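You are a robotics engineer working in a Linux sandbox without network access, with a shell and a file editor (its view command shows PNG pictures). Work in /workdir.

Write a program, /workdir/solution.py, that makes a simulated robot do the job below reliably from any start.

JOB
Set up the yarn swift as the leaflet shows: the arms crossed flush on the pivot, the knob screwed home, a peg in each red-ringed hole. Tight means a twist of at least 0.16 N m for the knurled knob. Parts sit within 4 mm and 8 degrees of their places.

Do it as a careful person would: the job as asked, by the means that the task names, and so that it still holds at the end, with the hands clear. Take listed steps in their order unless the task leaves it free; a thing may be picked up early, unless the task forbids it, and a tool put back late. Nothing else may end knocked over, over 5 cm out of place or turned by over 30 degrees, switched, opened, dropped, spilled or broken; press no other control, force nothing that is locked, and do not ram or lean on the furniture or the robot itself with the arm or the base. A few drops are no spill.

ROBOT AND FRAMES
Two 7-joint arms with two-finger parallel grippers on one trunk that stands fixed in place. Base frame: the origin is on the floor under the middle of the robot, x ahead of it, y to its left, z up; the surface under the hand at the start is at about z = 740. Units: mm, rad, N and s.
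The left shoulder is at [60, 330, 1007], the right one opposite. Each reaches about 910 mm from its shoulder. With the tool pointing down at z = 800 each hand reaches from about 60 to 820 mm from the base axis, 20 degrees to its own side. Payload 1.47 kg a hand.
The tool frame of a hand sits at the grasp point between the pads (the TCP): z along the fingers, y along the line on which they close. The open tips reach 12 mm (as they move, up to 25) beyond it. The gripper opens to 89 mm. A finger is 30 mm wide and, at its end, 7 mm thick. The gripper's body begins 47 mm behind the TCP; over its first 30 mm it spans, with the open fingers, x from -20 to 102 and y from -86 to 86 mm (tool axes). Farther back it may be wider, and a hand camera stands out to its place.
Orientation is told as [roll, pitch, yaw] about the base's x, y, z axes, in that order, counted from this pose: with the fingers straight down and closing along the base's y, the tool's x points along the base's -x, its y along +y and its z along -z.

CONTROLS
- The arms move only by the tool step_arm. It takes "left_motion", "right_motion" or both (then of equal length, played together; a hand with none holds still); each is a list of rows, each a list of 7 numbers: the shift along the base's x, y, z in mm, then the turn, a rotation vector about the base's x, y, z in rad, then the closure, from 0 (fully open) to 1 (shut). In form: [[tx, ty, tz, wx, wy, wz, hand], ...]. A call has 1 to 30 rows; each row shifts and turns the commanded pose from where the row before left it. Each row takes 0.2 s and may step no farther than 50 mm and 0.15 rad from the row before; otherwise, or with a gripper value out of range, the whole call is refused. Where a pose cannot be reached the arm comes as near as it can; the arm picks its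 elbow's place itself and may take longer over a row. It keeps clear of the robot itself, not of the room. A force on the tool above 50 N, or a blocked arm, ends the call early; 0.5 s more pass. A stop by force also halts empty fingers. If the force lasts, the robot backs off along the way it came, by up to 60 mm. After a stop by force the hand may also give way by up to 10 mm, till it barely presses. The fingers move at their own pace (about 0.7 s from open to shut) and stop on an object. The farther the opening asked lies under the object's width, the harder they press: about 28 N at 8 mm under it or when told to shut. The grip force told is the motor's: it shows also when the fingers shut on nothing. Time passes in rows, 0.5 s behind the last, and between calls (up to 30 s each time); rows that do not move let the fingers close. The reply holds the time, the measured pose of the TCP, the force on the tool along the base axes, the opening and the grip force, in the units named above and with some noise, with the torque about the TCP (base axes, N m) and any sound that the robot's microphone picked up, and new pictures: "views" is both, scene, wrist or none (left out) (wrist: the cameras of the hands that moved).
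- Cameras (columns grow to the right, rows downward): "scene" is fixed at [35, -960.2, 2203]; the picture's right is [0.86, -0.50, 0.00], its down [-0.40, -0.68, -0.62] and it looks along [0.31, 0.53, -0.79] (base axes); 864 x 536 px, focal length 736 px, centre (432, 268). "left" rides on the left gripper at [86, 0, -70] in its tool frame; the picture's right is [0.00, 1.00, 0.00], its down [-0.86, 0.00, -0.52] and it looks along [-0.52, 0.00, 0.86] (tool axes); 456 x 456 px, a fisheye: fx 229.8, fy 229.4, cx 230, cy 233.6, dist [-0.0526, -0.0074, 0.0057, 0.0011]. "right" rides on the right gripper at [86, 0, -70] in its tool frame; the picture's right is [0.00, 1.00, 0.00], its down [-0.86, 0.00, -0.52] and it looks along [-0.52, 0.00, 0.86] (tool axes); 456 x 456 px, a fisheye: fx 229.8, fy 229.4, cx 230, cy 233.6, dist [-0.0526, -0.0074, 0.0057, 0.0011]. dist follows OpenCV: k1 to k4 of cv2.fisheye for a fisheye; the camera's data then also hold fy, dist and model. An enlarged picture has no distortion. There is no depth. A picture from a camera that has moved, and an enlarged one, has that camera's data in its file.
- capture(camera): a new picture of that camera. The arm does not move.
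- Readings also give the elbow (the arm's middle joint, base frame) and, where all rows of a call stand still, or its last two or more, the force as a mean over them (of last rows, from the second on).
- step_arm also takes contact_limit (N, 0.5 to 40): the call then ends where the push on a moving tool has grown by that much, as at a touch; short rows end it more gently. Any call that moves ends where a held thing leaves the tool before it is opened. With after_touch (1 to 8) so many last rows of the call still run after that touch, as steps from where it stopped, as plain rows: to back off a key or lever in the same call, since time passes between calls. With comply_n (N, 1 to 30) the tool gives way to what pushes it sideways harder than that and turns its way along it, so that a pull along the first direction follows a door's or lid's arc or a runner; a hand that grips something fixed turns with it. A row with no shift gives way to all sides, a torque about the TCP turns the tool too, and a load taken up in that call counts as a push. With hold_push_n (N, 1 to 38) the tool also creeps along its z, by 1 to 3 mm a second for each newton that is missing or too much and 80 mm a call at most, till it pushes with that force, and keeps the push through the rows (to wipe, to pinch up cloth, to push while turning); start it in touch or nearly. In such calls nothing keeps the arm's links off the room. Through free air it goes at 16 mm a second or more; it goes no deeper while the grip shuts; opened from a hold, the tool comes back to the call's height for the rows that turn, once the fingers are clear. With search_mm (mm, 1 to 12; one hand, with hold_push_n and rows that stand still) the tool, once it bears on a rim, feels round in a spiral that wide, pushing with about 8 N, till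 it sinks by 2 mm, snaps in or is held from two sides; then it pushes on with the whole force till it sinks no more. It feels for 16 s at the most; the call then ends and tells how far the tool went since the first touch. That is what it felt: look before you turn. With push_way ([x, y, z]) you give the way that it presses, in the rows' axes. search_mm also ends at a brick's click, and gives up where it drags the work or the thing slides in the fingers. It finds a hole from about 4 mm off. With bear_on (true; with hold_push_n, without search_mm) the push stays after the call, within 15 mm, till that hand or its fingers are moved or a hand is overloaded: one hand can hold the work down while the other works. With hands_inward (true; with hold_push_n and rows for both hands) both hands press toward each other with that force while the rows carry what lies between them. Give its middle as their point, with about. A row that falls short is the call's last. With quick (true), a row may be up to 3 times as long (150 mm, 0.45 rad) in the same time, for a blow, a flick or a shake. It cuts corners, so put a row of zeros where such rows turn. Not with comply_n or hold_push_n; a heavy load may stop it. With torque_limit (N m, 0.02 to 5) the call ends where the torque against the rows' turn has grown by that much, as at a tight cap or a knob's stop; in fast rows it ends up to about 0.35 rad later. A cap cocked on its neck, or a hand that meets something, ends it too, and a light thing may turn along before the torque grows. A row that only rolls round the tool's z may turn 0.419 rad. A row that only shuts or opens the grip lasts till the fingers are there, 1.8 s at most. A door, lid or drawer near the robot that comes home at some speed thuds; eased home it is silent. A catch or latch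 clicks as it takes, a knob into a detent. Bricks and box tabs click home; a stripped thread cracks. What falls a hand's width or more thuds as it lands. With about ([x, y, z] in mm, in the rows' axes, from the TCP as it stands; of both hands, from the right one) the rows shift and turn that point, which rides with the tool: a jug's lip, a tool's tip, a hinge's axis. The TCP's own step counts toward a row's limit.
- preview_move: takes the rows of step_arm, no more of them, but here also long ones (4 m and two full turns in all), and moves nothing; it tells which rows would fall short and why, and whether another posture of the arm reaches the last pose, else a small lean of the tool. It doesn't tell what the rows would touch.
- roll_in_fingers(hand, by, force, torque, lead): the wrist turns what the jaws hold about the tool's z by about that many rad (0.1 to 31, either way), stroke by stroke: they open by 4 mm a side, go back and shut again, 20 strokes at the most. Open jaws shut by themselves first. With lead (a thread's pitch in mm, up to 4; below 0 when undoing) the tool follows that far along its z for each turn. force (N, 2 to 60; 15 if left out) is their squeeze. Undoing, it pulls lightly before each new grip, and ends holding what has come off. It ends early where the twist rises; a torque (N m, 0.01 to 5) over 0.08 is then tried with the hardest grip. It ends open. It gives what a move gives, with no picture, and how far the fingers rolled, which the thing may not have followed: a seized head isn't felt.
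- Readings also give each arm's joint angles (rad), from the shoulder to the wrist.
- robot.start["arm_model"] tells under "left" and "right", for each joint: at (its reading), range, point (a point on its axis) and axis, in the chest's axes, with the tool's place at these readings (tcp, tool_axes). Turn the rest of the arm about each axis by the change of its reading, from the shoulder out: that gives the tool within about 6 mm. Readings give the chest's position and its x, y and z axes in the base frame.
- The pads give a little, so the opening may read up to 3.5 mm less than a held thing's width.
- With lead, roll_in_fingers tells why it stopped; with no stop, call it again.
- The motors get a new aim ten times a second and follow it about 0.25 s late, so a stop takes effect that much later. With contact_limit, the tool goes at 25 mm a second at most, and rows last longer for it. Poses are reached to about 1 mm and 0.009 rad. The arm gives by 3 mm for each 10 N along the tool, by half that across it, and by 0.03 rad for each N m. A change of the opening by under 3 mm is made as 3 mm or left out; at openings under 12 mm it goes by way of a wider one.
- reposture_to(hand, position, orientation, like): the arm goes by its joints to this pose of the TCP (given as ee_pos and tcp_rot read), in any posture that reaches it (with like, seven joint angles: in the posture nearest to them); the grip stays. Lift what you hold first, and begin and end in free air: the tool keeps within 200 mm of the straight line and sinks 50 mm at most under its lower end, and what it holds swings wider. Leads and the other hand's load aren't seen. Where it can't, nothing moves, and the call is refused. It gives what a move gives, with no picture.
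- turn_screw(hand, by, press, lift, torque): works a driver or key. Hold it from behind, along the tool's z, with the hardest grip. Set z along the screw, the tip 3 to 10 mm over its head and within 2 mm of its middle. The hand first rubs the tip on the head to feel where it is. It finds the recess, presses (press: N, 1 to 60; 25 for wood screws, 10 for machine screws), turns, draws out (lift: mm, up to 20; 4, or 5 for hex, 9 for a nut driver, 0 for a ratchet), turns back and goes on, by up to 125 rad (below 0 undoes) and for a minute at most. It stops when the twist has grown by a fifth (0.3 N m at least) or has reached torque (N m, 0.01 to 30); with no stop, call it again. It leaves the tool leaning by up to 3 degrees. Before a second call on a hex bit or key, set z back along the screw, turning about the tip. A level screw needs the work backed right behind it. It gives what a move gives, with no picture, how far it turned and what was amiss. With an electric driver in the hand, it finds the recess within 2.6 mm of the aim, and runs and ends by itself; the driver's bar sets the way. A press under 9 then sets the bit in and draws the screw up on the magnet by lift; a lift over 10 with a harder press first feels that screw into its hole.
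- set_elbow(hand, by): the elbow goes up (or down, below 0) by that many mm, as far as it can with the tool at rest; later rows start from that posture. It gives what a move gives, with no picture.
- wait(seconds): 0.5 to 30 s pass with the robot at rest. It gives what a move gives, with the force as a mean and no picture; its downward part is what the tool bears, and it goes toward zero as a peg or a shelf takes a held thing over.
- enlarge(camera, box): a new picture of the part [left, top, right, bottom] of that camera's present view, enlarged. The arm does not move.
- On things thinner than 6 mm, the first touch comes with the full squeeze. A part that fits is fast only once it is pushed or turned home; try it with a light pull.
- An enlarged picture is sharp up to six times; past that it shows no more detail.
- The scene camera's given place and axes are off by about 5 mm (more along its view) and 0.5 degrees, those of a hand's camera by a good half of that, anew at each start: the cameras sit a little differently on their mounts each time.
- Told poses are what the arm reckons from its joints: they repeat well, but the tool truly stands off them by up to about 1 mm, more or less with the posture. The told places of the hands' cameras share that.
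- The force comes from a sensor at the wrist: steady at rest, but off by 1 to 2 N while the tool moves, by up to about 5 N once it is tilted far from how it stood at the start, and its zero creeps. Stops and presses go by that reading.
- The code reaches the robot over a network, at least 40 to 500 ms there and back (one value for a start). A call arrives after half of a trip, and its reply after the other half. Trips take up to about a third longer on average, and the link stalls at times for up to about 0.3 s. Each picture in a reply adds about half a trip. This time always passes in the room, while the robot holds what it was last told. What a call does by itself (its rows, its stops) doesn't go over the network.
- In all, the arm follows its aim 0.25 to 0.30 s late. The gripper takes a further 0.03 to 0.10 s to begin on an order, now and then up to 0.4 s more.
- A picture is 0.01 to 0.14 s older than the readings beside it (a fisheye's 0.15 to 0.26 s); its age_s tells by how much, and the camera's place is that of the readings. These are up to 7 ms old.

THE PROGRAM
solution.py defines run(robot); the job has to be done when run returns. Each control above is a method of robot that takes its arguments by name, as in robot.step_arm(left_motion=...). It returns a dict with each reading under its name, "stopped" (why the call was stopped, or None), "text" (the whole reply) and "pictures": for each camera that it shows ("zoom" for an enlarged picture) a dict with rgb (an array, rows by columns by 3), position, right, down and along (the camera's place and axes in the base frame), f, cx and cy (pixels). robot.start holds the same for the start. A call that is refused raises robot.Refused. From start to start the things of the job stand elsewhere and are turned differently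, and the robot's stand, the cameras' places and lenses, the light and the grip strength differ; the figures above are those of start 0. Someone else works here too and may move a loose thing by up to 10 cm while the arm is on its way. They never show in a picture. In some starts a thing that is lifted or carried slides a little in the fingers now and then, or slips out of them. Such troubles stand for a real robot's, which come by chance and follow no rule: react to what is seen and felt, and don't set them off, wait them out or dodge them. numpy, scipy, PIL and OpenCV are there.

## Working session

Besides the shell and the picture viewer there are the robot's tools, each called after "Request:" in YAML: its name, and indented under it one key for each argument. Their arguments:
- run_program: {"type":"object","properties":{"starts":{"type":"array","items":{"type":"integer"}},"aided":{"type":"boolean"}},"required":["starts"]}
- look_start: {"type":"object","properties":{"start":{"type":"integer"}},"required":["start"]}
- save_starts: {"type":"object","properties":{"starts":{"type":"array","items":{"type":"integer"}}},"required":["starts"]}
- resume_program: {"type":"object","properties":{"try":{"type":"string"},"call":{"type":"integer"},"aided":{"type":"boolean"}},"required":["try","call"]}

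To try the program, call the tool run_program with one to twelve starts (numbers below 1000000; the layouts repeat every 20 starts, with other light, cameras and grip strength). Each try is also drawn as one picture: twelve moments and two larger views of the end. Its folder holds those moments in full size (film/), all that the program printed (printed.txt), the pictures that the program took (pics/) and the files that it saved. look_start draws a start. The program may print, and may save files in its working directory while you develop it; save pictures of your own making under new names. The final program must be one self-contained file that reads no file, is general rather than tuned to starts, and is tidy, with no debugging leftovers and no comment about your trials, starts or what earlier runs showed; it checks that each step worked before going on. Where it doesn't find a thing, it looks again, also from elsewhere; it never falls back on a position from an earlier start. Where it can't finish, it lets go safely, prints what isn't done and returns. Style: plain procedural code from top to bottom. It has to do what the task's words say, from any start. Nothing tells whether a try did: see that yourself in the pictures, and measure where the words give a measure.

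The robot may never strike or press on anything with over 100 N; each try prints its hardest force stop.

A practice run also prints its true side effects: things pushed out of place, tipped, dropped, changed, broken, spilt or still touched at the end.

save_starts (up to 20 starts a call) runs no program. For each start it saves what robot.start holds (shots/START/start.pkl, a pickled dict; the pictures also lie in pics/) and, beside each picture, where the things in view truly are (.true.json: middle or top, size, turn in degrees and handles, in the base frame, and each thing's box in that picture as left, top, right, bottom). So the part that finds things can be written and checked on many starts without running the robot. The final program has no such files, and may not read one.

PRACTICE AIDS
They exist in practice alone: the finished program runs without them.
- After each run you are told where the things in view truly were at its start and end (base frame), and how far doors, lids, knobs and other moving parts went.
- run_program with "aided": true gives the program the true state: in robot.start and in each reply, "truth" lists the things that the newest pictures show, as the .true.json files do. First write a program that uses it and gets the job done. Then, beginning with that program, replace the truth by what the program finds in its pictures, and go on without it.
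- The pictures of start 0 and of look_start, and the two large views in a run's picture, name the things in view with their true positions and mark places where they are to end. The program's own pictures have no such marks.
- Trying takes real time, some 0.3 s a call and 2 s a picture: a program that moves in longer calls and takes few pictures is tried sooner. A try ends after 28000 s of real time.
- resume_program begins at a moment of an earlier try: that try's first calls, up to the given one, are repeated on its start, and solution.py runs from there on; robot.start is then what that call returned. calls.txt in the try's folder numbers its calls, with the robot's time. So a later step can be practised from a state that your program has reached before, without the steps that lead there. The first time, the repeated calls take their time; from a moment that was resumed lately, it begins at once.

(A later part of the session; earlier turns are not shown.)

```bash
cd /workdir/dev; cat src/60_job.py
```

```text
# ---------------------------------------------------------------- handling parts

# For each part: the heights above its seat at which it is lined up before a narrow place.
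GATES = {'dark arm': (34.5,), 'pale arm': (25.5, 11.5), 'knob': (8.5,), 'peg': (16.5,)}


def grip(hand, kind, width):
    if abs(set_fingers(hand, 0) + 1 - width) > 3:
        raise Trouble(f'the fingers did not close on the {kind}')


def come_down(hand, goal, height):
    """Bring the open fingers down to a pose, the last stretch lined up and gently."""
    go(hand, shifted(goal, UP * height), step=15)
    steer(hand, shifted(goal, UP * height), within=0.6)
    if not sink(hand, goal, 4, 5) and tool_pose(hand)[2, 3] > goal[2, 3] + 2.5:
        raise Trouble('the fingers met something on their way down')


def let_go(hand):
    """Open the fingers and draw them off, upward along their faces."""
    held = state['held'].pop(hand, None)
    set_fingers(hand, held['width'] + 17 if held else max(state['width'][hand], OPENING['knob']))
    aim = state['aim'][hand]
    if aim[2, 3] < TABLE + 200:
        go(hand, shifted(aim, HOVER * unit(UP - aim[2, 1] * aim[:3, 1])), step=12)


def pick_up(part, hand, grasp, style):
    """Measure a part from above and take it. Gives False instead if it lies otherwise than was planned for."""
    kind = part['kind']
    calibrate(hand)
    state['width'][hand] = opening(kind, *style)
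    state['tried'].append((hand, style[0]))
    travel(hand, shifted(grasp, UP * HOVER))
    tilt = 0.015 if kind == 'peg' else 0.004
    pose, _ = inspect(hand, kind, part['pose'], [4, 4, 2, tilt, tilt, 0.03 * (kind in ARMS)])
    if pose is None:
        state['false leads'].append(part['lead'])
        raise Trouble(f'the {kind} is not where it was seen')
    part['pose'] = pose
    near = [(np.linalg.norm(other - grasp, axis=0) @ [50, 50, 50, 1], other, same)
            for other, same in grasps_of(kind, pose, style)]
    change, grasp, pose = min(near, key=lambda option: option[0], default=(np.inf, None, None))
    if change > 18:
        return False
    come_down(hand, grasp, 28)
    width = ARM_HEIGHT if kind in ARMS and roll_of(pose) % 2 else grip_width(kind, style[1])
    grip(hand, kind, width)
    state['loose'] = [other for other in state['loose'] if other is not part]
    state['held'][hand] = {'kind': kind, 'hold': np.linalg.inv(tool_pose(hand)) @ pose, 'from': pose,
                           'point': grip_point(kind, style[1]), 'width': width}
    go(hand, shifted(state['aim'][hand], UP * (45 if kind in ARMS else 25)), step=8)
    return True


def lower_in(hand, put, slack=2.5):
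    """Lower the held part through its narrow places. Tells whether it came to bear at the height of its seat."""
    held = state['held'][hand]
    height = tool_pose(hand)[2, 3] - put[2, 3]
    gates = GATES[held['kind']]
    gates = gates[max(0, sum(gate > height for gate in gates) - 1):]
    go(hand, at_height(state['aim'][hand], put[2, 3] + max(height, gates[0])), shifted(put, UP * gates[0]), step=10)
    for gate, below in zip(gates, gates[1:] + (-9,)):
        steer(hand, shifted(put, UP * gate), held['hold'][:3, 3])
        if not sink(hand, shifted(state['aim'][hand], UP * (below - gate)), 1.5, 4):
            return -6 < tool_pose(hand)[2, 3] - put[2, 3] < slack
    return False


def wiggle_in(hand, put):
    """Lead a part that has caught on an edge round a small spiral, pushing lightly. Tells whether it sank home."""
    start = state['aim'][hand]
    spiral = [shifted(start, min(angle / 3, 1.8) * heading(angle)) for angle in np.linspace(0.6, 5 * np.pi, 25)]
    stop = play(hand, spiral + [start] * 5, hold_push_n=3, push_way=[0, 0, -1])
    state['aim'][hand] = tool_pose(hand)
    check_hold(hand, stop)
    return abs(tool_pose(hand)[2, 3] - put[2, 3]) < 3


def put_down(hand, places):
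    """Set the held part down on the first of these places that takes it, and let it go. Gives that place."""
    held, solids = state['held'][hand], solids_of(things_about())
    puts = ((*best_put(hand, held['kind'], held['hold'], place, solids), place) for place in places)
    for _, put, place in itertools.islice((option for option in puts if np.isfinite(option[0])), 4):
        slack = 4 if held['kind'] == 'peg' and place[2, 2] > 0.9 else 14
        travel(hand, shifted(put, UP * 40))
        if lower_in(hand, put, slack) or lower_in(hand, put, slack):
            let_go(hand)
            return place
        go(hand, shifted(put, UP * 40), step=12)
    raise Trouble(f'there is no place to put the {held["kind"]} down')


def hand_over(giver):
    """Pass an upside-down arm to the other hand, which then has it right side up. Gives that hand."""
    held, taker = state['held'][giver], HANDS[giver == 'left']
    hold = np.linalg.inv(grasp_pose(held['kind'], np.eye(4), 0, -84))
    give, take = meeting(giver, taker, hold)
    travel(giver, give)
    steer(giver, give, within=1.0)
    state['width'][taker], state['aim'][taker] = 60.0, tool_pose(taker)
    try:
        go(taker, *plan_route(taker, backed(take)))
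        steer(taker, backed(take), within=1.0)
        set_fingers(giver, 0)
        check_hold(giver)
        if not sink(taker, take, 5, 4):
            raise Trouble('the fingers met something on their way to the arm')
        grip(taker, held['kind'], ARM_WIDTH)
        state['held'] = {taker: dict(held, hold=hold, **{'from': rolled(held['from'], 2)})}
        state['busy'] = taker
    finally:
        idle = HANDS[state['busy'] == 'left']
        set_fingers(idle, 60.0)
        go(idle, backed(state['aim'][idle]), step=12)
        park(idle)
    return taker


def relay(kind, seat):
    """Move a part to a place on the table from where it can be brought to its seat, righting an arm on the way.
    Tells whether there is such a place."""
    for part in loose_parts(kind):
        things, roll = things_about(part), roll_of(part['pose']) if kind in ARMS else 0
        lifting = best_way(part, None, things)
        for place in itertools.islice(handy_places(part, seat), 60 if np.isfinite(lifting[0]) else 0):
            target = rolled(place, 0.55) if roll % 2 else place
            cost, hand, grasp, style = lifting if roll == 2 else best_way(part, target, things)
            if cost > 10:
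                continue
            if pick_up(part, hand, grasp, style):
                if roll == 2:
                    hand = hand_over(hand)
                place = put_down(hand, handy_places(part, seat) if roll == 2 else [target])
                look_for(kind, place[:3, 3], hand)
            return True
    return False


def spin_cross(angle):
    """Straddle an arm with open fingers and lead the cross round its pivot."""
    middle, width, options = state['swift'][:3, 3], 56.0, []
    solids, fixed = solids_of(things_about()), solids_of(things_about()[len(state['mounted']):])
    spots = itertools.product(filter(is_mounted, ARMS), (-165, -100, -62, 62, 100, 165))
    for (arm, x), lean, hand in itertools.product(spots, (0, 0.4, -0.4), HANDS):
        sweep = angle + np.sign(angle) * (width - ARM_WIDTH) / 2 / abs(x)
        for pose in spins(arm, state['swift'] @ SEATS[arm]):
            grasp = grasp_pose(arm, pose, lean, GRIP_POINT[arm][0] - x)
            costs = [pose_cost(hand, circled(grasp, middle, share * sweep), width, around, pose[2, 3])
                     for share, around in ((0, solids), (0.5, fixed), (1, fixed))]
            options.append((sum(costs) + 3 * abs(lean) + 60 / abs(x), hand, grasp, sweep))
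    cost, hand, grasp, sweep = min(options, key=lambda option: option[0])
    if not np.isfinite(cost):
        raise Trouble('the cross is out of reach')
    state['width'][hand] = width
    travel(hand, shifted(grasp, UP * HOVER))
    come_down(hand, grasp, 28)
    circle_hand(hand, middle, sweep, 0.03, contact_limit=6)
    let_go(hand)
    state['swift'] = spun(state['swift'], angle)
    find_swift_again(hand)


def drag_clear(kind):
    """Press lightly on a part that the fingers can't get round, draw it aside, and look where it has gone."""
    cost, part, hand, press, shift = best_drag(kind, state['swift'])
    if not np.isfinite(cost):
        raise Trouble(f'no hand can bring the {kind} to its place')
    calibrate(hand)
    travel(hand, shifted(press, UP * HOVER))
    set_fingers(hand, 0)
    go(hand, shifted(press, UP * 5), step=12)
    steer(hand, shifted(press, UP * 5), within=0.8)
    if not sink(hand, shifted(state['aim'][hand], UP * -16), 1.5, 3):
        stroke = [shifted(state['aim'][hand], share * shift) for share in np.linspace(0, 1, 20)]
        play(hand, stroke, hold_push_n=4, push_way=[0, 0, -1])
    state['aim'][hand] = tool_pose(hand)
    go(hand, shifted(state['aim'][hand], UP * HOVER), step=12)
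    state['loose'] = [other for other in state['loose'] if other is not part]
    look_for(kind, middle_of(kind, part['pose']), hand)


def fetch(kind, seat):
    """Pick up a loose part of this kind in a way that suits its seat, making room first if need be. Gives the hand."""
    for _ in range(12):
        for part in loose_parts(kind):
            if part['fallen']:
                examine(part)
        if not loose_parts(kind):
            raise Trouble(f'no loose {kind} was found')
        (cost, hand, grasp, style), part = plan_step(kind, seat, state['swift'])
        if np.isfinite(cost):
            if pick_up(part, hand, grasp, style):
                return hand
        elif not relay(kind, seat):
            if angle := helpful_spin(kind, seat):
                for _ in range(strokes := int(np.ceil(abs(angle) / 0.7))):
                    spin_cross(angle / strokes)
            elif not state['leeway']:
                state['leeway'] = 4.0
            else:
                drag_clear(kind)
    raise Trouble(f'the {kind} could not be picked up')


def lined_up(kind, hold, seat, tool):
    """The tool pose near this one that has the held part right in its seat."""
    part = tool @ hold
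    if kind in ARMS:
        return max(spins(kind, seat), key=lambda pose: pose[:3, 0] @ part[:3, 0]) @ np.linalg.inv(hold)
    return frame(seat[:3, 3], turn(swing_between(part[:3, 2], UP)) @ part[:3, :3]) @ np.linalg.inv(hold)


def measure_swift(hand, kind, seat):
    """The swift's pose from a close-up of what bears this seat, or None."""
    if kind == 'peg':
        bed = min(ARMS, key=lambda arm: abs(to_local(SEATS[arm], seat[:3, 3])[1]))
        spot = to_local(SEATS[bed], seat[:3, 3]) + UP * PEG_TIP
    else:
        bed, spot = 'dark arm' if kind == 'pale arm' else 'base', None
    bed_seat = SEATS.get(bed, np.eye(4))
    spread = [4, 4, 1, 0.004, 0.004, 0] if bed == 'base' else [4, 4, 2, 0.012, 0.012, 0.04]
    found, _ = inspect(hand, bed, state['swift'] @ bed_seat, spread, spot)
    return None if found is None else found @ np.linalg.inv(bed_seat)


def sight_seat(hand, seat):
    """Hold the part beside its seat and measure both. Gives the tool pose that seats it."""
    held = state['held'][hand]
    kind = held['kind']
    for attempt in range(6):
        solids = solids_of(things_about())
        cost, put = best_put(hand, kind, held['hold'], state['swift'] @ seat, solids)
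        if not np.isfinite(cost) or kind in ARMS and cross_room(state['swift'], [kind]) < -4:
            raise Trouble(f'the place of the {kind} is blocked or out of reach')
        travel(hand, lookout(hand, put, solids))
        if not inspect_hold(hand):
            if attempt > 1:
                break
            continue
        swift = measure_swift(hand, kind, seat)
        if swift is None:
            find_swift_again(hand)
            if kind == 'dark arm':
                state['swift'] = roomiest_cross()
            continue
        shift = apart(swift @ seat, state['swift'] @ seat)
        state['swift'] = frame([*swift[:2, 3], TABLE], turn(UP * bearing(swift[:3, 0])))
        seated = lined_up(kind, held['hold'], swift @ seat, tool_pose(hand))
        if shift < 10 and np.linalg.norm(seated[:3, 2] - put[:3, 2]) < 0.1:
            return seated
    raise Trouble(f'the {kind} and its place could not be made out')


def set_in(hand, seat):
    """Set the held part in its seat, tapping round the measured place if it doesn't go in at once.
    A peg has rocked the cross down, which is eased back."""
    kind = state['held'][hand]['kind']
    for attempt in range(4):
        put = sight_seat(hand, seat)
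        go(hand, at_height(put, state['aim'][hand][2, 3]), step=15)
        offsets = [np.zeros(3)] * 2
        if attempt > 1 and kind not in ARMS:
            offsets += [0.4 * attempt * heading(attempt + tap * np.pi / 3) for tap in range(6)]
        for offset in offsets:
            if lower_in(hand, shifted(put, offset)) or kind in ARMS and wiggle_in(hand, put):
                if kind == 'peg':
                    aim = state['aim'][hand]
                    go(hand, shifted(aim, UP * np.clip(put[2, 3] - aim[2, 3], 0, 3)), step=0.7)
                return
        go(hand, at_height(state['aim'][hand], put[2, 3] + LOOKOUT[kind][2]), step=8)
    raise Trouble(f'the {kind} would not go in')


def sits_right(hand, kind, pose, within=3.5):
    """Whether a close-up shows the part upright in its place: from where the hand is, or else from
    another side once the part has had time to come to rest."""
    tilt = 0.04 if kind == 'peg' else 0.012
    for twist in (None, 0.7, -0.7):
        if twist:
            state['robot'].wait(seconds=5)
            if (stand := vantage(hand, to_world(pose, UP * GRIP_POINT[kind][2]), 190, twist)) is not None:
                travel(hand, stand)
        found, _ = inspect(hand, kind, pose, [3, 3, 3, tilt, tilt, 0.03 * (kind in ARMS)])
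        if found is not None and abs(found[2, 3] - pose[2, 3]) < within and apart(found, pose) < 18:
            if found[2, 2] > np.cos(0.06):
                return True
    return False


# ---------------------------------------------------------------- the knob

TIGHT, CLEAR_OF_KNOB, KNOB_HOME = 0.22, 44.0, frame(UP * THREAD_FOOT)


def circle_hand(hand, middle, angle, pace, **options):
    """Circle the hand round an upright axis, `pace` rad a row. Tells why it stopped, or None."""
    start, count = state['aim'][hand], int(np.ceil(abs(angle) / pace))
    return play(hand, [circled(start, middle, angle * (row + 1) / count) for row in range(count)], **options)


def roll_hand(hand, middle, angle, **options):
    """Turn the hand round the knob: an upright hand only needs to roll. Tells why it stopped, or None."""
    start, count = state['aim'][hand], int(np.ceil(abs(angle) / 0.3))
    if start[2, 2] > -0.999:
        return circle_hand(hand, middle, angle, 0.13, **options)
    return play(hand, [spun(start, -angle * (row + 1) / count) for row in range(count)], **options)


def free_turn(hand, pose, middle, way, solids):
    """How far the hand can circle round the knob from this pose, one way."""
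    angle = 0.0
    while angle < 2.2:
        farther = circled(pose, middle, way * (angle + 0.15))
        if not np.isfinite(pose_cost(hand, farther, OPENING['knob'], solids, middle[2], 0)):
            break
        angle += 0.15
    return angle


def knob_stroke(middle):
    """The hand and grasp with the longest stroke round the knob, and how far it can turn back and ahead."""
    solids = solids_of([thing for thing in things_about() if thing[0] not in ('knob', 'base')])
    options = []
    for hand, lean in itertools.product(HANDS, (0, 0.2, 0.4, 0.6)):
        grasp = grasp_pose('knob', spun(frame(middle), bearing(middle - state['shoulder'][hand])), lean)
        if np.isfinite(pose_cost(hand, grasp, OPENING['knob'], solids, middle[2])):
            back, ahead = (free_turn(hand, grasp, middle, way, solids) for way in (1, -1))
            merit = back + ahead - 3 * lean + 0.2 * (hand == state['busy']) + (hand in state['calibrated'])
            if back + ahead > 0.5:
                options.append((merit, hand, grasp, back, ahead))
    if not options:
        raise Trouble('the knob is out of reach')
    return max(options, key=lambda option: option[0])[1:]


def knob_twist(hand, middle):
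    """The torque with which the knob resists a clockwise turn."""
    lever = (tool_pose(hand)[:3, 3] - middle) / 1000
    return read(hand, 'torque')[2] + np.cross(lever, read(hand, 'wrist_force'))[2]


def tighten(hand, middle, span):
    """Turn the knob on in small steps and let it go. Tells whether its twist reached the mark."""
    play(hand, [state['aim'][hand]] * 2)
    zero, twists = knob_twist(hand, middle), [0.0]
    grip(hand, 'knob', GRIP_WIDTH['knob'])
    while twists[-1] < TIGHT and 0.06 * len(twists) < min(span, 0.9):
        play(hand, [circled(state['aim'][hand], middle, -0.06)] * 2)
        twists.append(knob_twist(hand, middle) - zero)
    set_fingers(hand, CLEAR_OF_KNOB)
    return twists[-1] >= TIGHT or min(twists[-3:]) > 0.185


def screw_home():
    """Turn the knob down stroke by stroke until it bears on the arms, then tighten it."""
    seat = (state['swift'] @ KNOB_HOME)[:3, 3] + UP * 2
    hand, grasp, back, ahead = knob_stroke(seat)
    state['width'][hand] = OPENING['knob']
    travel(hand, shifted(grasp, UP * HOVER))
    found, _ = inspect(hand, 'knob', frame(seat + UP * 2), [3, 3, 4, 0.004, 0.004, 0])
    if found is None:
        raise Trouble('the knob was not seen on its stud')
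    middle = np.array([*found[:2, 3], seat[2]])
    start, span = circled(shifted(grasp, middle - seat), middle, back), back + ahead
    go(hand, shifted(start, UP * HOVER))
    come_down(hand, start, 35)
    start, bears = state['aim'][hand], False
    for _ in range(int(9 * 2 * np.pi / span) + 4):
        if not bears:
            grip(hand, 'knob', GRIP_WIDTH['knob'])
            bears = roll_hand(hand, middle, -span, torque_limit=0.08) is not None
            set_fingers(hand, CLEAR_OF_KNOB)
        elif tighten(hand, middle, span):
            break
        else:
            bears = False
        turned = wrap(bearing(start[:3, 0]) - bearing(state['aim'][hand][:3, 0]) - span / 2) + span / 2
        roll_hand(hand, middle, turned)
        steer(hand, start, within=0.8)
    else:
        raise Trouble('the knob would not get tight')
    let_go(hand)
    if not sits_right(hand, 'knob', state['swift'] @ KNOB_HOME, within=2.5):
        raise Trouble('the knob is not down on the arms')


# ---------------------------------------------------------------- the job

ATTEMPTS = 6


def free_hand(hand):
    """Put down what the hand holds, best where it came from, and draw the hand off."""
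    state['aim'][hand] = tool_pose(hand)
    if hand not in state['held']:
        return let_go(hand)
    kind, origin = state['held'][hand]['kind'], state['held'][hand]['from']
    if state['aim'][hand][2, 3] < TABLE + 200:
        go(hand, shifted(state['aim'][hand], UP * 25), step=8)
    inspect_hold(hand)
    others = solids_of([thing for thing in things_about() if thing[0] != 'holder'])
    places = resting_places(kind, origin, things_about())
    if abs(origin[2, 2]) > 0.995 and lowest(kind, origin) < TABLE + 10 and room([origin], part_balls(kind), others) > 8:
        places = itertools.chain([origin], places)
    put_down(hand, places)


def recover():
    """After trouble: empty the hand, and look where everything is now."""
    views, state['disturbed'] = [], True
    if hand := state['busy']:
        place = tool_pose(hand)[:3, 3]
        free_hand(hand)
        level_elbow(hand)
        views = look_around(place, hand)
    survey(views)


def persist(step, *arguments):
    """Do a step; after trouble, look afresh and try it again."""
    for attempt in range(ATTEMPTS):
        try:
            if attempt:
                recover()
            return step(*arguments)
        except (Trouble, state['robot'].Refused) as trouble:
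            print(f'Trouble: {trouble}.')
    raise Trouble(f'still in trouble after {ATTEMPTS} attempts')


def get_ready():
    """Park the hands, find everything, and learn how the cameras sit."""
    for hand in HANDS:
        aside = park_pose(hand)
        go(hand, at_height(state['aim'][hand], aside[2, 3]),
           circled(aside, aside[:3, 3], np.clip(wrist_twist(hand), -2, 2)), aside)
        level_elbow(hand)
    state['busy'] = None
    survey([])
    places = [to_world(part['pose'], part_balls(part['kind'])[:, :3]) for part in state['loose']]
    places.append(circle(state['swift'][:3, 3], BASE_RADIUS + 20, 12)[0])
    state['field'] = cv2.convexHull(np.vstack(places)[:, :2].astype(np.float32))
    for hand in HANDS[::-1]:
        calibrate(hand)


def make_room():
    """Choose how the cross is to lie, and move the knob aside if the arms would make it hard to get at."""
    state['swift'] = roomiest_cross()
    for part in loose_parts('knob'):
        now, later = (best_way(part, state['swift'] @ SEATS['knob'], things_about(part) + arms)[0]
                      for arms in ([], arms_to_come()))
        if later > now + 0.7 and relay('knob', SEATS['knob']):
            state['swift'] = roomiest_cross()


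def mount(kind, seat):
    """Fetch a part, set it in its seat, let it go and see that it sits right."""
    state['wanted'] = kind
    if kind == 'dark arm':
        make_room()
    hand = fetch(kind, seat)
    set_in(hand, seat)
    let_go(hand)
    if not sits_right(hand, kind, state['swift'] @ seat):
        raise Trouble(f'the {kind} does not sit right')
    state['mounted'].append((kind, seat))
    state.update(tried=[], leeway=0.0)


def empty_seats(seats):
    """The pegs' seats that are still to be filled, those farthest from the loose pegs first."""
    empty = [seat for seat in seats if not any(seat is taken for _, taken in state['mounted'])]
    pegs = [part['pose'] for part in loose_parts('peg')]
    return sorted(empty, key=lambda seat: -sum(apart(state['swift'] @ seat, peg) for peg in pegs))


def check_pegs(seats):
    """Look whether all the pegs still stand upright; strike off those that don't."""
    hand = state['busy']
    state['robot'].wait(seconds=8)
    views = find_swift_again(hand)
    for seat in seats:
        score, pose = find(views, 'peg', (state['swift'] @ seat)[:2, 3], 21, floor=seat[2, 3])[0]
        if not sits_right(hand, 'peg', pose if score > ENOUGH['peg'] else state['swift'] @ seat):
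            state['mounted'] = [entry for entry in state['mounted'] if entry[1] is not seat]


def clear_hands():
    """Leave nothing in the hands and park them."""
    for _ in range(3):
        try:
            if hand := state['busy']:
                free_hand(hand)
                park(hand)
            return
        except (Trouble, state['robot'].Refused) as trouble:
            print(f'Trouble: {trouble}.')
            if hand in state['held']:
                move(hand, at_height(state['aim'][hand], TABLE), step=4, contact_limit=3)
                state['held'].pop(hand)


def run(robot):
    connect(robot)
    try:
        persist(get_ready)
        for kind in ARMS + ('knob',):
            persist(mount, kind, SEATS[kind])
        persist(screw_home)
        state['tight'] = True
        seats = persist(ring_seats)
        for _ in range(3):
            for seat in empty_seats(seats):
                persist(mount, 'peg', seat)
            persist(check_pegs, seats)
            if not empty_seats(seats):
                break
    except Trouble as trouble:
        print(f'Giving up: {trouble}.')
    clear_hands()
    kinds = [kind for kind, _ in state['mounted']]
    undone = [f'{count - kinds.count(kind)} {kind} not in place'
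              for kind, count in COUNT.items() if kinds.count(kind) < count]
    if not state['tight']:
        undone.append('the knob not tightened')
    print('Not done: ' + ', '.join(undone) + '.' if undone else 'The yarn swift is set up.')
```

```bash
cd /workdir/dev; cat src/50_look.py
```

```text
# ---------------------------------------------------------------- moving about

def check_hold(hand, stop=None):
    held = state['held'].get(hand)
    if held and (read(hand, 'width') < held['width'] - 9 or 'left the tool' in (stop or '')):
        del state['held'][hand]
        raise Trouble(f'the {held["kind"]} slipped out of the fingers')


def go(hand, *goals, **options):
    """A move through free air: whatever stops it is trouble."""
    stop = move(hand, *goals, **options)
    check_hold(hand, stop)
    if stop:
        raise Trouble(f'the {hand} hand was stopped: {stop}')


def sink(hand, goal, step, force):
    """Go gently to a pose, or until the hand meets something. Tells whether it got there."""
    stop = move(hand, goal, step=step, rest=0, contact_limit=force)
    check_hold(hand, stop)
    return stop is None


def steer(hand, goal, point=(0, 0, 0), within=0.35):
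    """Correct the aim until a point of the tool stands, by the readings, where the goal has it."""
    for attempt in range(6):
        here = tool_pose(hand)
        miss, skew = to_world(goal, point) - to_world(here, point), turn_vector(goal[:3, :3] @ here[:3, :3].T)
        state['aim'][hand] = here
        if np.linalg.norm(miss * [1, 1, 0.4]) < within + 0.08 * attempt and np.linalg.norm(skew) < 0.008:
            return
        go(hand, goal if np.linalg.norm(skew) > 0.006 else shifted(here, miss), step=8)


def travel(hand, goal):
    """Take a hand to a pose round all that stands in the way, with the other hand parked."""
    if state['busy'] not in (None, hand):
        park(state['busy'])
    state['busy'], state['aim'][hand] = hand, tool_pose(hand)
    go(hand, *plan_route(hand, goal), step=25 if hand in state['held'] else 40)


def park(hand):
    state['aim'][hand] = tool_pose(hand)
    go(hand, *plan_route(hand, park_pose(hand)), step=40)
    level_elbow(hand)
    if state['busy'] == hand:
        state['busy'] = None


def vantage(hand, point, distance, twist):
    """A free pose from which the hand's camera sees a point from this distance, or None."""
    solids = solids_of(things_about())
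    for lean in (0, 0.25, 0.5, 0.75):
        axes = tool_axes(bearing(point - state['shoulder'][hand]) + twist, lean)
        pose = frame(point - axes @ (state['mount'][hand][:3, 3] + distance * unit(np.array([-0.25, 0, 1]))), axes)
        if pose_cost(hand, pose, state['width'][hand], solids, TABLE, 10) < 1.5:
            return pose
    return None


# ---------------------------------------------------------------- knowing where things are

# The least scores of a thing in wide views, and the least share of its edges in a close-up.
ENOUGH = {'base': 0.5, 'cross': 0.5, 'dark arm': 0.5, 'pale arm': 0.55, 'knob': 0.6, 'peg': 0.78,
          'lying peg': 0.5, 'perched knob': 0.55, 'leaflet': 0.5}
GOOD_FIT = {'base': 0.62, 'dark arm': 0.74, 'pale arm': 0.74, 'knob': 0.55, 'peg': 0.65}
COUNT = {'dark arm': 1, 'pale arm': 1, 'peg': 4, 'knob': 1}

# How a part may be found, and on what height above the table: the usual way first.
LOOKS = {'knob': [('knob', 0), ('knob', 15), ('perched knob', 68)],
         'peg': [('peg', HOLDER_FLOOR), ('peg', 55), ('lying peg', 0), ('lying peg', 15), ('lying peg', 68)],
         **{kind: [(kind, floor) for floor in (0, 13, 28, HUB_TOP, 68)] for kind in ARMS}}
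LYING_PEG = frame([97, 0, 7.4], turn([0, 0.037 - np.pi / 2, 0]))
KNOB_RESTS = (0, 0.87, np.pi / 2, np.pi)    # its tilt on the boss, the lower chamfer, the knurl and the crown


def is_mounted(kind):
    return any(kind == other for other, _ in state['mounted'])


def missing(kind):
    return COUNT[kind] - len(loose_parts(kind)) - sum(kind == other for other, _ in state['mounted'])


def note_swift(views, middle, reach):
    """Find the base, or the cross on it, in wide views. Tells whether it was found."""
    kind = 'cross' if is_mounted('dark arm') else 'base'
    score, pose = find(views, kind, middle, reach)[0]
    if score < ENOUGH[kind]:
        return False
    angle = bearing(state['swift'][:3, 0])
    angle += wrap(bearing(pose[:3, 0]) - angle, np.pi) * (kind != 'base')
    state['swift'] = frame([*pose[:2, 3], TABLE], turn(UP * angle))
    return True


def note_parts(views, kind, middle, reach, doubtful=False):
    """Find the missing parts of a kind in wide views: standing as usual, or else in any way.
    With `doubtful`, one lead is taken up however poor it is, unless a part of the kind is known."""
    while missing(kind) and not (doubtful and loose_parts(kind)):
        known, options = [thing for thing in things_about() if thing[0] not in ('holder', 'leaflet')], []
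        for look, floor in LOOKS[kind]:
            area = (state['swift'][:2, 3], 190) if floor > 30 else (middle, reach)
            for score, pose in find(views, look, *area, 3, floor, known):
                score -= 0.15 * sum(np.linalg.norm(pose[:3, 3] - place) < 20 for place in state['false leads'])
                score -= 0.001 * stray(pose[:3, 3])
                if score > ENOUGH[look] or doubtful:
                    options.append((score, look, floor, pose))
            if options and options[0][0] > 0.9:
                break
        if not options:
            return
        _, look, floor, pose = max(options, key=lambda option: option[0])
        fallen = doubtful or (look, floor) != LOOKS[kind][0] or kind != 'peg' and state['disturbed']
        state['loose'].append({'kind': kind, 'pose': pose @ LYING_PEG if look == 'lying peg' else pose,
                               'lead': pose[:3, 3], 'fallen': fallen})


def note_holder():
    """The pegs' holder lies round those that stand as usual; it is kept until they show that it has moved."""
    places = [part['pose'] for part in loose_parts('peg') if not part['fallen']]
    known = [pose for kind, pose in state['scenery'] if kind == 'holder']
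    if any(all(apart(place, pose) > 15 for pose in known) for place in places):
        row = max((one[:3, 3] - other[:3, 3] for one in places for other in places), key=np.linalg.norm)
        axes = turn(UP * bearing(row)) if row.any() or not known else known[0][:3, :3]
        state['scenery'] = [thing for thing in state['scenery'] if thing[0] != 'holder']
        state['scenery'] += [('holder', frame(place[:3, 3], axes)) for place in places]


def survey(views):
    """Sweep both cameras high over the table, adding to the views, and find everything anew."""
    middle, reach = [560, 100], [420, 750]
    for radius, lean in ((400, 0.4), (470, 0.5), (330, 0.1)):
        for hand, side in zip(HANDS, (1, -1)):
            for azimuth in side * np.linspace(0.6, -0.6, 5):
                travel(hand, high_pose(hand, azimuth, radius, lean))
                views.append(capture(hand))
        if not note_swift(views, middle, reach):
            continue
        state['loose'] = []
        for kind in COUNT:
            note_parts(views, kind, middle, reach)
        if not any(missing(kind) for kind in COUNT):
            break
    if not note_swift(views, state['swift'][:2, 3], 30):
        raise Trouble('the base was not found')
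    note_parts(views, state['wanted'], middle, reach, doubtful=True)
    for score, pose in find(views, 'leaflet', middle, reach, 3):
        is_new = all(kind != 'leaflet' or apart(pose, known) > 30 for kind, known in state['scenery'])
        if is_new and score > ENOUGH['leaflet']:
            state['scenery'].append(('leaflet', pose))
    note_holder()


def look_around(point, hand):
    """Wide views of a place from three sides."""
    point, views = np.array([*point[:2], TABLE]), []
    for twists in ((0.8, 0.4), (0.0,), (-0.8, -0.4)):
        poses = [pose for twist in twists if (pose := vantage(hand, point, 350, twist)) is not None]
        if poses:
            travel(hand, poses[0])
            views.append(capture(hand))
    return views


def look_for(kind, point, hand):
    """Find a part again that has been left near this point."""
    state['disturbed'] = True
    if views := look_around(point, hand):
        note_parts(views, kind, point[:2], 130)


def find_swift_again(hand):
    views = look_around(state['swift'][:3, 3], hand)
    if not (views and note_swift(views, state['swift'][:3, 3], 150)):
        raise Trouble('the swift was not found again')
    return views


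def best_fit(view, kind, guesses, pivot, others=()):
    """The best pose from fitting several (guess, spread), or None where none meets enough edges."""
    fits = [fit(view, kind, guess, spread, pivot, others) + (spread,) for guess, spread in guesses]
    pose, share, spread = max(fits, key=lambda option: option[1])
    if share < 0.8:
        pose, share = max((pose, share), fit(view, kind, pose, spread, pivot, others), key=lambda option: option[1])
    return pose if share > GOOD_FIT[kind] else None


def inspect(hand, kind, pose, spread, spot=None, also=()):
    """Measure a resting thing in a close-up of one spot of it; `also` are further (guess, spread).
    Gives its pose or None, and the view."""
    if spot is None:
        spot = UP * {'base': HUB_TOP, 'knob': 15, 'peg': 80}.get(kind, ARM_HEIGHT)
    half = {'base': (48, 48, 30), 'knob': (26, 26, 10), 'peg': (18, 18, 35)}.get(kind, (42, 30, 0))
    half = np.array(half) + (15 if also else 0)
    corners = [spot + half * (x, y, z) for x, y in ((1, 0), (-1, 0), (0, 1), (0, -1)) for z in (-1, 1)]
    view = close_up(hand, to_world(pose, corners))
    others = [(other, place) for other, place in things_about()
              if other not in (kind, 'holder', 'leaflet') or other == kind == 'peg' and apart(place, pose) > 25]
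    if view['held']:
        others.append((view['held']['kind'], view['tool'] @ view['held']['hold']))
    return best_fit(view, kind, [(pose, spread), *also], spot, others), view


def fallen_poses(kind, pose):
    """Further (guess, spread) for a part that may have fallen and come to rest in some odd way."""
    if kind in ARMS:
        return [(rolled(pose @ frame([x, 0, 0], turn([0, pitch, 0])), quarters), [8, 6, 6, 0.08, 0.06, 0.06])
                for x in (-15, 0, 15) for pitch in (-0.2, 0, 0.2) for quarters in range(4)]
    if kind == 'peg':
        head = np.array(GRIP_POINT[kind])
        return [(nudged(pose, np.array([0, 0, 0, 0, pitch, 0]), head), [6, 5, 5, 0.06, 0.08, 0])
                for pitch in (-0.3, -0.15, 0, 0.15, 0.3)]
    guesses = []
    for tilt, lift in itertools.product(KNOB_RESTS, (0, 12)):
        for angle in np.arange(12) * np.pi / 6 if 0 < tilt < np.pi else [0]:
            axes = turn(UP * angle) @ turn([0, tilt, 0])
            other = frame(to_world(pose, GRIP_POINT[kind]) - axes @ GRIP_POINT[kind], axes)
            other[2, 3] += lowest(kind, pose) + lift - lowest(kind, other)
            guesses.append((other, [5, 5, 5, 0.12, 0.08, 0]))
    return guesses


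def inspect_hold(hand):
    """Measure how the part sits in the fingers. Tells whether it could be made out."""
    held = state['held'][hand]
    kind, pose = held['kind'], tool_pose(hand) @ held['hold']
    spots = {'knob': [(x, y, 12) for x in (-27, 27) for y in (-22, 22)],
             'peg': [(x, 0, z) for x in (-16, 16) for z in (-4, PEG_LENGTH)]}.get(kind, [(-25, 0, 18), (60, 0, 18)])
    view = close_up(hand, to_world(pose, spots))
    if kind not in ARMS:
        pose = spun(pose, bearing(view['tool'][:3, 1] @ pose[:3, :3]) - np.pi / 2)
    for slack, pitches in ((1, [0]), (2.5, [0, -0.15, 0.15]), (3, [-0.5, -0.3, 0.3, 0.5])):
        spread = [2.5 * slack, 0.7, 2 * slack, 0.007 * slack, 0.03 * slack, 0.01 * (kind in ARMS)]
        guesses = [(nudged(pose, np.array([0, 0, 0, 0, pitch, 0]), held['point']), spread) for pitch in pitches]
        found = best_fit(view, kind, guesses, held['point'])
        if found is not None:
            held['hold'] = np.linalg.inv(view['tool']) @ found
            return True
    return False


def calibrate_on(hand, kind, pose):
    """Learn how the hand's camera sits from views of one thing with the wrist turned three ways, and correct
    the thing's pose. Nothing is learnt if the thing is out of reach, is not seen well or does not stay still."""
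    spot = UP * (HUB_TOP if kind == 'base' else PROFILES[kind][-1][1] if kind in PROFILES else ARM_HEIGHT)
    point, found, views, places = to_world(pose, spot), pose, [], []
    stands = [[stand for twist in twists if (stand := vantage(hand, point, 165, twist)) is not None]
              for twists in ((1.4, 1.0, 0.6), (0.0,), (-1.4, -1.0, -0.6))]
    if not all(stands):
        return
    for stand, *_ in stands:
        travel(hand, stand)
        found, view = inspect(hand, kind, found, [5, 5, 4, 0.004, 0.004, 0.03 * (kind in ARMS)])
        if found is None:
            return
        views.append(view)
        places.append(to_world(found, spot))
    error, miss = camera_error(views, places, point[2])
    if miss < 0.9:
        state['camera error'][hand] = error
        state['calibrated'].add(hand)
        pose[:2, 3] = (view['told'] @ error @ np.linalg.inv(view['pose']) @ found)[:2, 3]


def calibrate(hand):
    """Unless it is known, learn how the hand's camera sits: on the base, or else on a loose part."""
    parts = [(part['kind'], part['pose']) for part in state['loose'] if not part['fallen']]
    for kind, pose in [('base', state['swift'])] + parts:
        if hand not in state['calibrated']:
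            calibrate_on(hand, kind, pose)


def examine(part):
    """Measure from close by how a part lies that may have fallen; forget it if it isn't there."""
    kind, middle = part['kind'], middle_of(part['kind'], part['pose'])
    hands = sorted(HANDS, key=lambda hand: hand != state['busy'])
    stands = [(hand, stand) for hand in hands for twist in np.roll((0, 0.9, -0.9), len(state['false leads']))
              if (stand := vantage(hand, middle, 170, twist)) is not None]
    for hand, stand in stands[:3]:
        calibrate(hand)
        travel(hand, stand)
        pose, _ = inspect(hand, kind, part['pose'], [4, 4, 3, 0.02, 0.02, 0.03], also=fallen_poses(kind, part['pose']))
        if pose is not None:
            return part.update(pose=pose, fallen=False)
    state['false leads'].append(part['lead'])
    state['loose'] = [other for other in state['loose'] if other is not part]


def ring_seats():
    """The seats of the pegs: on each half of each arm, the hole with the most red round it."""
    views, seats, rings = find_swift_again(state['busy']), [], {kind: [] for kind in ARMS}
    patch = np.array([(x, y, 0) for x in np.arange(-12, 13, 2) for y in np.arange(-12, 13, 2)])
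    for kind in ARMS:
        for way in (-1, 1):
            grid = to_world(state['swift'] @ SEATS[kind], [patch + (way * hole, 0, 0) for hole in PEG_HOLES])
            red = top_view(views, grid[..., :2], HUB_TOP + ARM_HEIGHT)[..., COLOURS.index('reddish')]
            red = np.sort(np.nan_to_num(red), 1)[:, -30:].mean(1)
            if red.max() < np.sort(red)[-2] + 0.15:
                raise Trouble('the red rings could not be made out')
            rings[kind].append(way * PEG_HOLES[np.argmax(red)])
            seats.append(SEATS[kind] @ frame([rings[kind][-1], 0, ARM_HEIGHT - PEG_TIP]))
    state['rings'] = rings
    return seats
```

```bash
cd /workdir/dev; cat src/30_fit.py src/35_find.py; cat build.sh; cat rdrops.py
```

```text
# ---------------------------------------------------------------- fitting edges

def edge_peaks(view, pixels, normals, reach):
    """Along each normal, the offsets (px) and strengths (0..1) of the clearest colour steps."""
    offsets = np.arange(-reach, reach + 1.0)
    line = pixels[:, None] + offsets[:, None] * normals[:, None]
    aside = normals[:, None, ::-1] * [1, -1]
    colour = np.mean([sample(view['rgb'], line + shift * aside) for shift in np.linspace(-3, 3, 7)], 0)
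    slope = gaussian_filter1d(colour, 1.3, axis=1, order=1)
    grey = slope.mean(-1, keepdims=True)
    size = np.linalg.norm(grey + 3 * (slope - grey), axis=-1) / (colour.mean((1, 2))[:, None] + 30)
    before, here, after = size[:, :-2], size[:, 1:-1], size[:, 2:]
    clear = (here > before) & (here >= after) & (here > 0.012) & in_picture(view, line[:, 1:-1], 5)
    places = offsets[1:-1] + 0.5 * (after - before) / np.maximum(2 * here - before - after, 1e-6)
    strengths = clear * here ** 2 / (here ** 2 + 0.03 ** 2)
    best = np.argsort(-strengths, axis=1)[:, :6]
    return np.take_along_axis(places * clear, best, 1), np.take_along_axis(strengths, best, 1)


def nudged(pose, change, pivot):
    """The pose shifted and turned along its own axes, about a point of its own."""
    axes = turn(change[3:])
    return pose @ frame(change[:3] + pivot - axes @ pivot, axes)


def fit(view, kind, guess, spread, pivot=(0, 0, 0), others=()):
    """Lay a part's edges on a picture. `spread` is how far the guess may be off (mm, rad) along
    the part's axes; `others` are parts that may hide it. Gives the pose and the share of edges met."""
    spread, pivot, change = np.array(spread, float), np.array(pivot, float), np.zeros(6)
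    random, share = np.random.default_rng(0), 0.0
    for search in (1.0, 0.4, 0.15, 0, 0):
        pose = nudged(guess, change * spread, pivot)
        points, tangents = visible_edges(view, kind, pose, others)
        if len(points) < 20:
            return pose, 0.0
        pixels = project(view, to_world(pose, points))
        normals = unit(project(view, to_world(pose, points + 0.1 * tangents)) - pixels)[:, ::-1] * [1, -1]
        moved = [project(view, to_world(nudged(guess, (change + 0.01 * step) * spread, pivot), points))
                 for step in np.eye(6)]
        slopes = ((np.array(moved) - pixels) * normals).sum(-1) / 0.01
        scatter = search * np.median(np.linalg.norm(slopes, axis=0))
        places, strengths = edge_peaks(view, pixels, normals, int(np.clip(3 * scatter, 7, 140)))
        places = places + (change @ slopes)[:, None]
        pixel = np.linalg.norm(to_world(pose, pivot) - view['pose'][:3, 3]) / view['f']
        trust = min(1.0, 60 / len(points)) / (0.5 ** 2 + (0.15 / pixel) ** 2)

        def agreement(changes, width):
            misses = places - (changes @ slopes)[..., None]
            return strengths * np.exp(-0.5 * (misses / width) ** 2)

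        def merit(changes, width):
            return agreement(changes, width).max(-1).mean(-1) - 0.004 * (changes ** 2).sum(-1)

        trials, widths = change[None], [1.5, 1.2, 1.0, 1.0]
        if search:
            widths = np.geomspace(max(scatter / 4, 1.5), 1.5, 8)
            trials = change + search * random.normal(size=(1000, 6)) * np.linspace(0.3, 1.6, 1000)[:, None]
            trials = np.vstack([change, trials[np.argsort(-merit(trials, widths[0]))[:24]]])
        for width in widths:
            weights = agreement(trials, width)
            weights = trust * weights / (weights.sum(-1, keepdims=True) + 0.2)
            normal = np.einsum('tn,in,jn->tij', weights.sum(-1), slopes, slopes) + np.eye(6)
            trials = np.linalg.solve(normal, ((weights * places).sum(-1) @ slopes.T)[..., None])[..., 0]
        change = trials[np.argmax(merit(trials, 1.5))]
        share = float(agreement(change, 1.5).max(-1).mean())
    return nudged(guess, change * spread, pivot), share


def camera_error(views, places, height):
    """How a camera really sits, from its views of one point at a known height; and the worst miss left."""
    rays = [to_local(view['pose'], place) for view, place in zip(views, places)]

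    def misses(values):
        error = frame(values[:3], turn(values[3:6]))
        found = np.array([to_world(view['told'] @ error, ray) for view, ray in zip(views, rays)])
        return np.r_[(found - [*values[6:], height]).ravel(), 0.1 * values[:3], 70 * values[3:6]]

    best = least_squares(misses, [0, 0, 0, 0, 0, 0, *places[0][:2]], x_scale='jac')
    return frame(best.x[:3], turn(best.x[3:6])), abs(best.fun[:-6]).max()


# ---------------------------------------------------------------- finding things

CELL = 3.0
COLOURS = ('wood', 'pale', 'dark', 'red', 'brass', 'light', 'white', 'reddish', 'yellow')


def ramp(values, low, high):
    return np.clip((values - low) / (high - low), 0, 1)


def colour_maps(view):
    """For each pixel, how much it has of each of the COLOURS, judged against the greys in view:
    the pixels that are tinted like the gripper's body at the foot of the picture."""
    if 'colours' not in view:
        logs = np.log(cv2.GaussianBlur(view['rgb'], (0, 0), 0.6) + 8)
        tints = np.dstack([logs[..., 0] - logs[..., 1], logs[..., 1] - logs[..., 2], logs.mean(-1)])
        rows, columns = tints.shape[:2]
        body = np.median(tints[int(0.86 * rows):int(0.96 * rows), int(0.3 * columns):int(0.7 * columns)], (0, 1))
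        upper, usual = tints[:2 * rows // 3], body + (-0.04, 0.02, -0.3)
        grey = (abs(upper - usual) < (0.13, 0.13, 0.8)).all(-1) & (upper[..., 2] > 4.0)
        red, yellow, light = np.moveaxis(tints - (np.median(upper[grey], 0) if grey.any() else usual), -1, 0)
        wood = ramp(red + yellow, 0.15, 0.4) * ramp(red, 0.03, 0.12) * ramp(yellow - red, -0.6, -0.3)
        pale = ramp(yellow - red, -0.08, 0.04)
        glare = ramp(cv2.morphologyEx(light, cv2.MORPH_TOPHAT, np.ones((61, 61))), 0.35, 0.6) * (light > 0.3)
        maps = [wood, wood * pale, wood * (1 - pale), ramp(red - yellow, 0.25, 0.65),
                np.maximum(wood * pale, glare), light / 0.4, np.maximum(light, -0.05) / 0.3 * (1 - wood),
                ramp(red - yellow, 0.0, 0.6), wood * ramp(yellow - red, 0.08, 0.26)]
        view['colours'] = np.dstack(maps).astype(np.float32)
    return view['colours']


def uncovered(view, things, height):
    """A mask of the picture, 0 where it shows the held part or whatever of the things rises above a height."""
    mask = np.ones(view['rgb'].shape[:2], np.float32)
    held = [(view['held']['kind'], view['tool'] @ view['held']['hold'])] if view['held'] else []
    for kind, pose in held + list(things):
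        balls = part_balls(kind)
        for middle, radius in zip(to_world(pose, balls[:, :3]), balls[:, 3]):
            if middle[2] + radius > TABLE + height:
                size = view['f'] * (radius + 4) / np.linalg.norm(middle - view['pose'][:3, 3])
                cv2.circle(mask, project(view, middle).round().astype(int).tolist(), int(size) + 1, 0.0, -1)
    return mask


def top_view(views, grid, height, things=(), floor=0.0):
    """The colours on a level grid at this height above the table, merged from the views that see it."""
    points = np.dstack([grid, np.full(grid.shape[:2], TABLE + height)])
    total, weights = 0.0, 0.0
    for view in views:
        pixels, rays = project(view, points), view['pose'][:3, 3] - points
        seen = in_picture(view, pixels, 2) & ~behind_gripper(view, points)
        weight = ramp(cv2.distanceTransform(seen.astype(np.uint8), cv2.DIST_L2, 3), 1, 25)
        weight = weight * (100 * rays[..., 2] / (rays ** 2).sum(-1)) ** 3
        free = sample(uncovered(view, things, max(floor + 3, height - 25)), pixels)
        total = total + (weight * free)[..., None] * sample(colour_maps(view), pixels)
        weights = weights + weight * (free + 1e-3)
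    with np.errstate(invalid='ignore'):
        return (total / weights[..., None]).astype(np.float32)


def ring_pairs(more, more_height, less, less_height, count=12):
    return list(zip(circle(UP * more_height, more, count)[0], circle(UP * less_height, less, count)[0]))


def pattern(kind):
    """What marks a thing: groups of (colour, pairs), where each pair's first point has more of the
    colour than its second; and the turns about the vertical that are to be tried."""
    if kind == 'base':
        return [('wood', ring_pairs(20, HUB_TOP, 62, 10)), ('light', ring_pairs(92, 10, 72, 10, 16))], [0.0]
    if kind == 'cross':
        arms = [(colour, to_world(seat, pairs)) for arm, seat in state['mounted'] if arm in ARMS
                for colour, pairs in pattern(arm)[0][:2]]
        return pattern('base')[0][1:] * 2 + arms, np.arange(0, np.pi, 0.04)
    if kind == 'knob':
        pairs = ring_pairs(10, KNOB_HEIGHT, 27, KNOB_HEIGHT, 16)
        groups = [('brass', pairs[first:first + 2]) for first in range(0, 16, 2)]
        return groups + [('pale', ring_pairs(14, KNOB_HEIGHT, 30, KNOB_HEIGHT))], [0.0]
    if kind == 'perched knob':
        return [('yellow', ring_pairs(inner, KNOB_HEIGHT, 26, KNOB_HEIGHT)) for inner in (5, 12)], [0.0]
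    if kind == 'peg':
        height = PEG_LENGTH - 7
        return [('red', ring_pairs(6, height, 19, height)), ('red', ring_pairs(0, height, 26, height))], [0.0]
    if kind == 'lying peg':
        shaft = [[([x, 0, 11], [x, side * 17, 11]) for x in (25, 42, 59, 76)] for side in (-1, 1)]
        groups = [('red', ring_pairs(5, 11, 20, 11)), ('red', ring_pairs(0, 11, 26, 11))]
        return groups + [('pale', pairs) for pairs in shaft], np.arange(0, 2 * np.pi, 0.07)
    if kind == 'leaflet':
        half, slope = LEAFLET_WIDTH / 2, LEAFLET_DEPTH / LEAFLET_HEIGHT
        groups = [[([5, y, 0], [-9, y, 0]) for y in np.linspace(10 - half, half - 10, 16)]]
        groups += [[([slope * z + x, way * (half - 5), z], [slope * z + x, way * (half + 9), z])
                    for z in (0, 40, 80) for x in (8, 20)] for way in (-1, 1)]
        return [('white', pairs) for pairs in groups[:1] + groups], np.arange(-1.2, 1.2, 0.03)
    top, end = ARM_HEIGHT, ARM_LENGTH / 2
    groups = [[([way * x, side * 10, top], [way * x, side * 29, top])
               for x in (30, 65, 103, 140, 172) for side in (-1, 1)] for way in (-1, 1)]
    groups.append([([way * (end - 7), y, top], [way * (end + 9), y, top]) for way in (-1, 1) for y in (-7, 7)])
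    return [(kind.split()[0], pairs) for pairs in groups], np.arange(0, np.pi, 0.04)


def find(views, kind, middle, reach, count=1, floor=0.0, things=()):
    """The likeliest places of a thing within `reach` of a point, as (score from 0 to 1, pose), best first.
    It rests `floor` above the table; `things` are known already and are not to be taken for it."""
    groups, angles = pattern(kind)
    groups = [(COLOURS.index(colour), np.array(pairs, float)) for colour, pairs in groups]
    points = np.vstack([pairs.reshape(-1, 3) for _, pairs in groups])
    rim, cells = int(np.hypot(*points.T[:2]).max() / CELL) + 2, (np.ones(2) * reach / CELL).astype(int)
    axes = [middle[axis] + CELL * np.arange(-cells[axis] - rim, cells[axis] + rim + 1) for axis in (0, 1)]
    grid = np.dstack(np.meshgrid(*axes, indexing='ij'))
    tops = {height: np.moveaxis(top_view(views, grid, floor + height, things, floor), -1, 0).copy()
            for height in set(points[:, 2])}

    def probe(colour, point):
        row, column = np.round(point[:2] / CELL).astype(int) + rim
        return tops[point[2]][colour, row:row + 2 * cells[0] + 1, column:column + 2 * cells[1] + 1]

    best, best_angle = np.zeros(2 * cells + 1), np.zeros(2 * cells + 1)
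    for angle in angles:
        score = 1.0
        for colour, pairs in groups:
            pairs = np.round(pairs @ turn(UP * angle).T, 6)
            steps = sum(np.nan_to_num(np.clip(probe(colour, more) - probe(colour, less), -1, 1), nan=0.2)
                        for more, less in pairs)
            score = score * np.maximum(steps / len(pairs), 0) ** (1 / len(groups))
        best_angle[score > best], best = angle, np.maximum(best, score)
    grid, found = grid[rim:-rim, rim:-rim], []
    for _ in range(count):
        cell = np.unravel_index(np.argmax(best), best.shape)
        found.append((float(best[cell]), frame([*grid[cell], TABLE + floor], turn(UP * best_angle[cell]))))
        best[np.linalg.norm(grid - grid[cell], axis=-1) < (200 if kind == 'leaflet' else 30)] = 0
    return found
#!/bin/bash
# build.sh [dev [extra python]]
cd /workdir/dev; cat src/*.py > ../solution.py; [ "$1" = dev ] && { cat spy.py; echo "$2"; } >> ../solution.py; python -m py_compile ../solution.py && wc -l ../solution.py
# rdrops.py kinds -> snippet for build.sh: lets go of the knob / a peg / an arm early in a carry, at a random tilt (dev tests only)
import sys
print('_KINDS=',repr(sys.argv[1]))
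print('''
_travel, _N, _R = travel, {}, []
def travel(hand, goal):
    held = state['held'].get(hand)
    if not _R:
        rng = np.random.default_rng(int(abs(sum(state['robot'].start['left_ee_pos']) + state['robot'].start['pictures']['left']['f']) * 1000)); _R.append(rng)
        _R.append({'knob': 1 * ('k' in _KINDS), 'peg': rng.integers(1, 5) * ('g' in _KINDS), ARMS[rng.integers(2)]: 1 * ('a' in _KINDS)})
    if held and not held.get('seen'):
        held['seen'] = 1; k = held['kind']; _N[k] = _N.get(k, 0) + 1; rng = _R[0]
        if _N[k] == _R[1].get(k):
            state['aim'][hand] = tool_pose(hand)
            way = plan_route(hand, goal); way = [state['aim'][hand]] + way
            fine = [p for a, b in zip(way, way[1:]) for p in poses_between(hand, a, b, 1 + int(np.linalg.norm(a[:3, 3] - b[:3, 3]) / 10))]
            n = min(rng.integers(1, 12), len(fine) - 1); go(hand, *fine[:n + 1], rest=0)
            a = state['aim'][hand]; sol = solids_of(things_about()) + [(False, frame(UP * (TABLE - 50)), np.array([3000, 3000, 50]))]
            for _ in range(20):
                p = frame(a[:3, 3], turn(heading(rng.uniform(0, 7)) * rng.uniform(0.15, 0.7 if k == 'knob' else 0.3)) @ a[:3, :3])
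                if reach_margin(hand, p) > 5 and room([p], hand_balls(hand), sol) > 3: go(hand, p); break
            set_fingers(hand, held['width'] + 12); _say('DROPPED', k, tool_pose(hand)[:3, 3]); set_fingers(hand, 0); check_hold(hand)
    _travel(hand, goal)
''')
```

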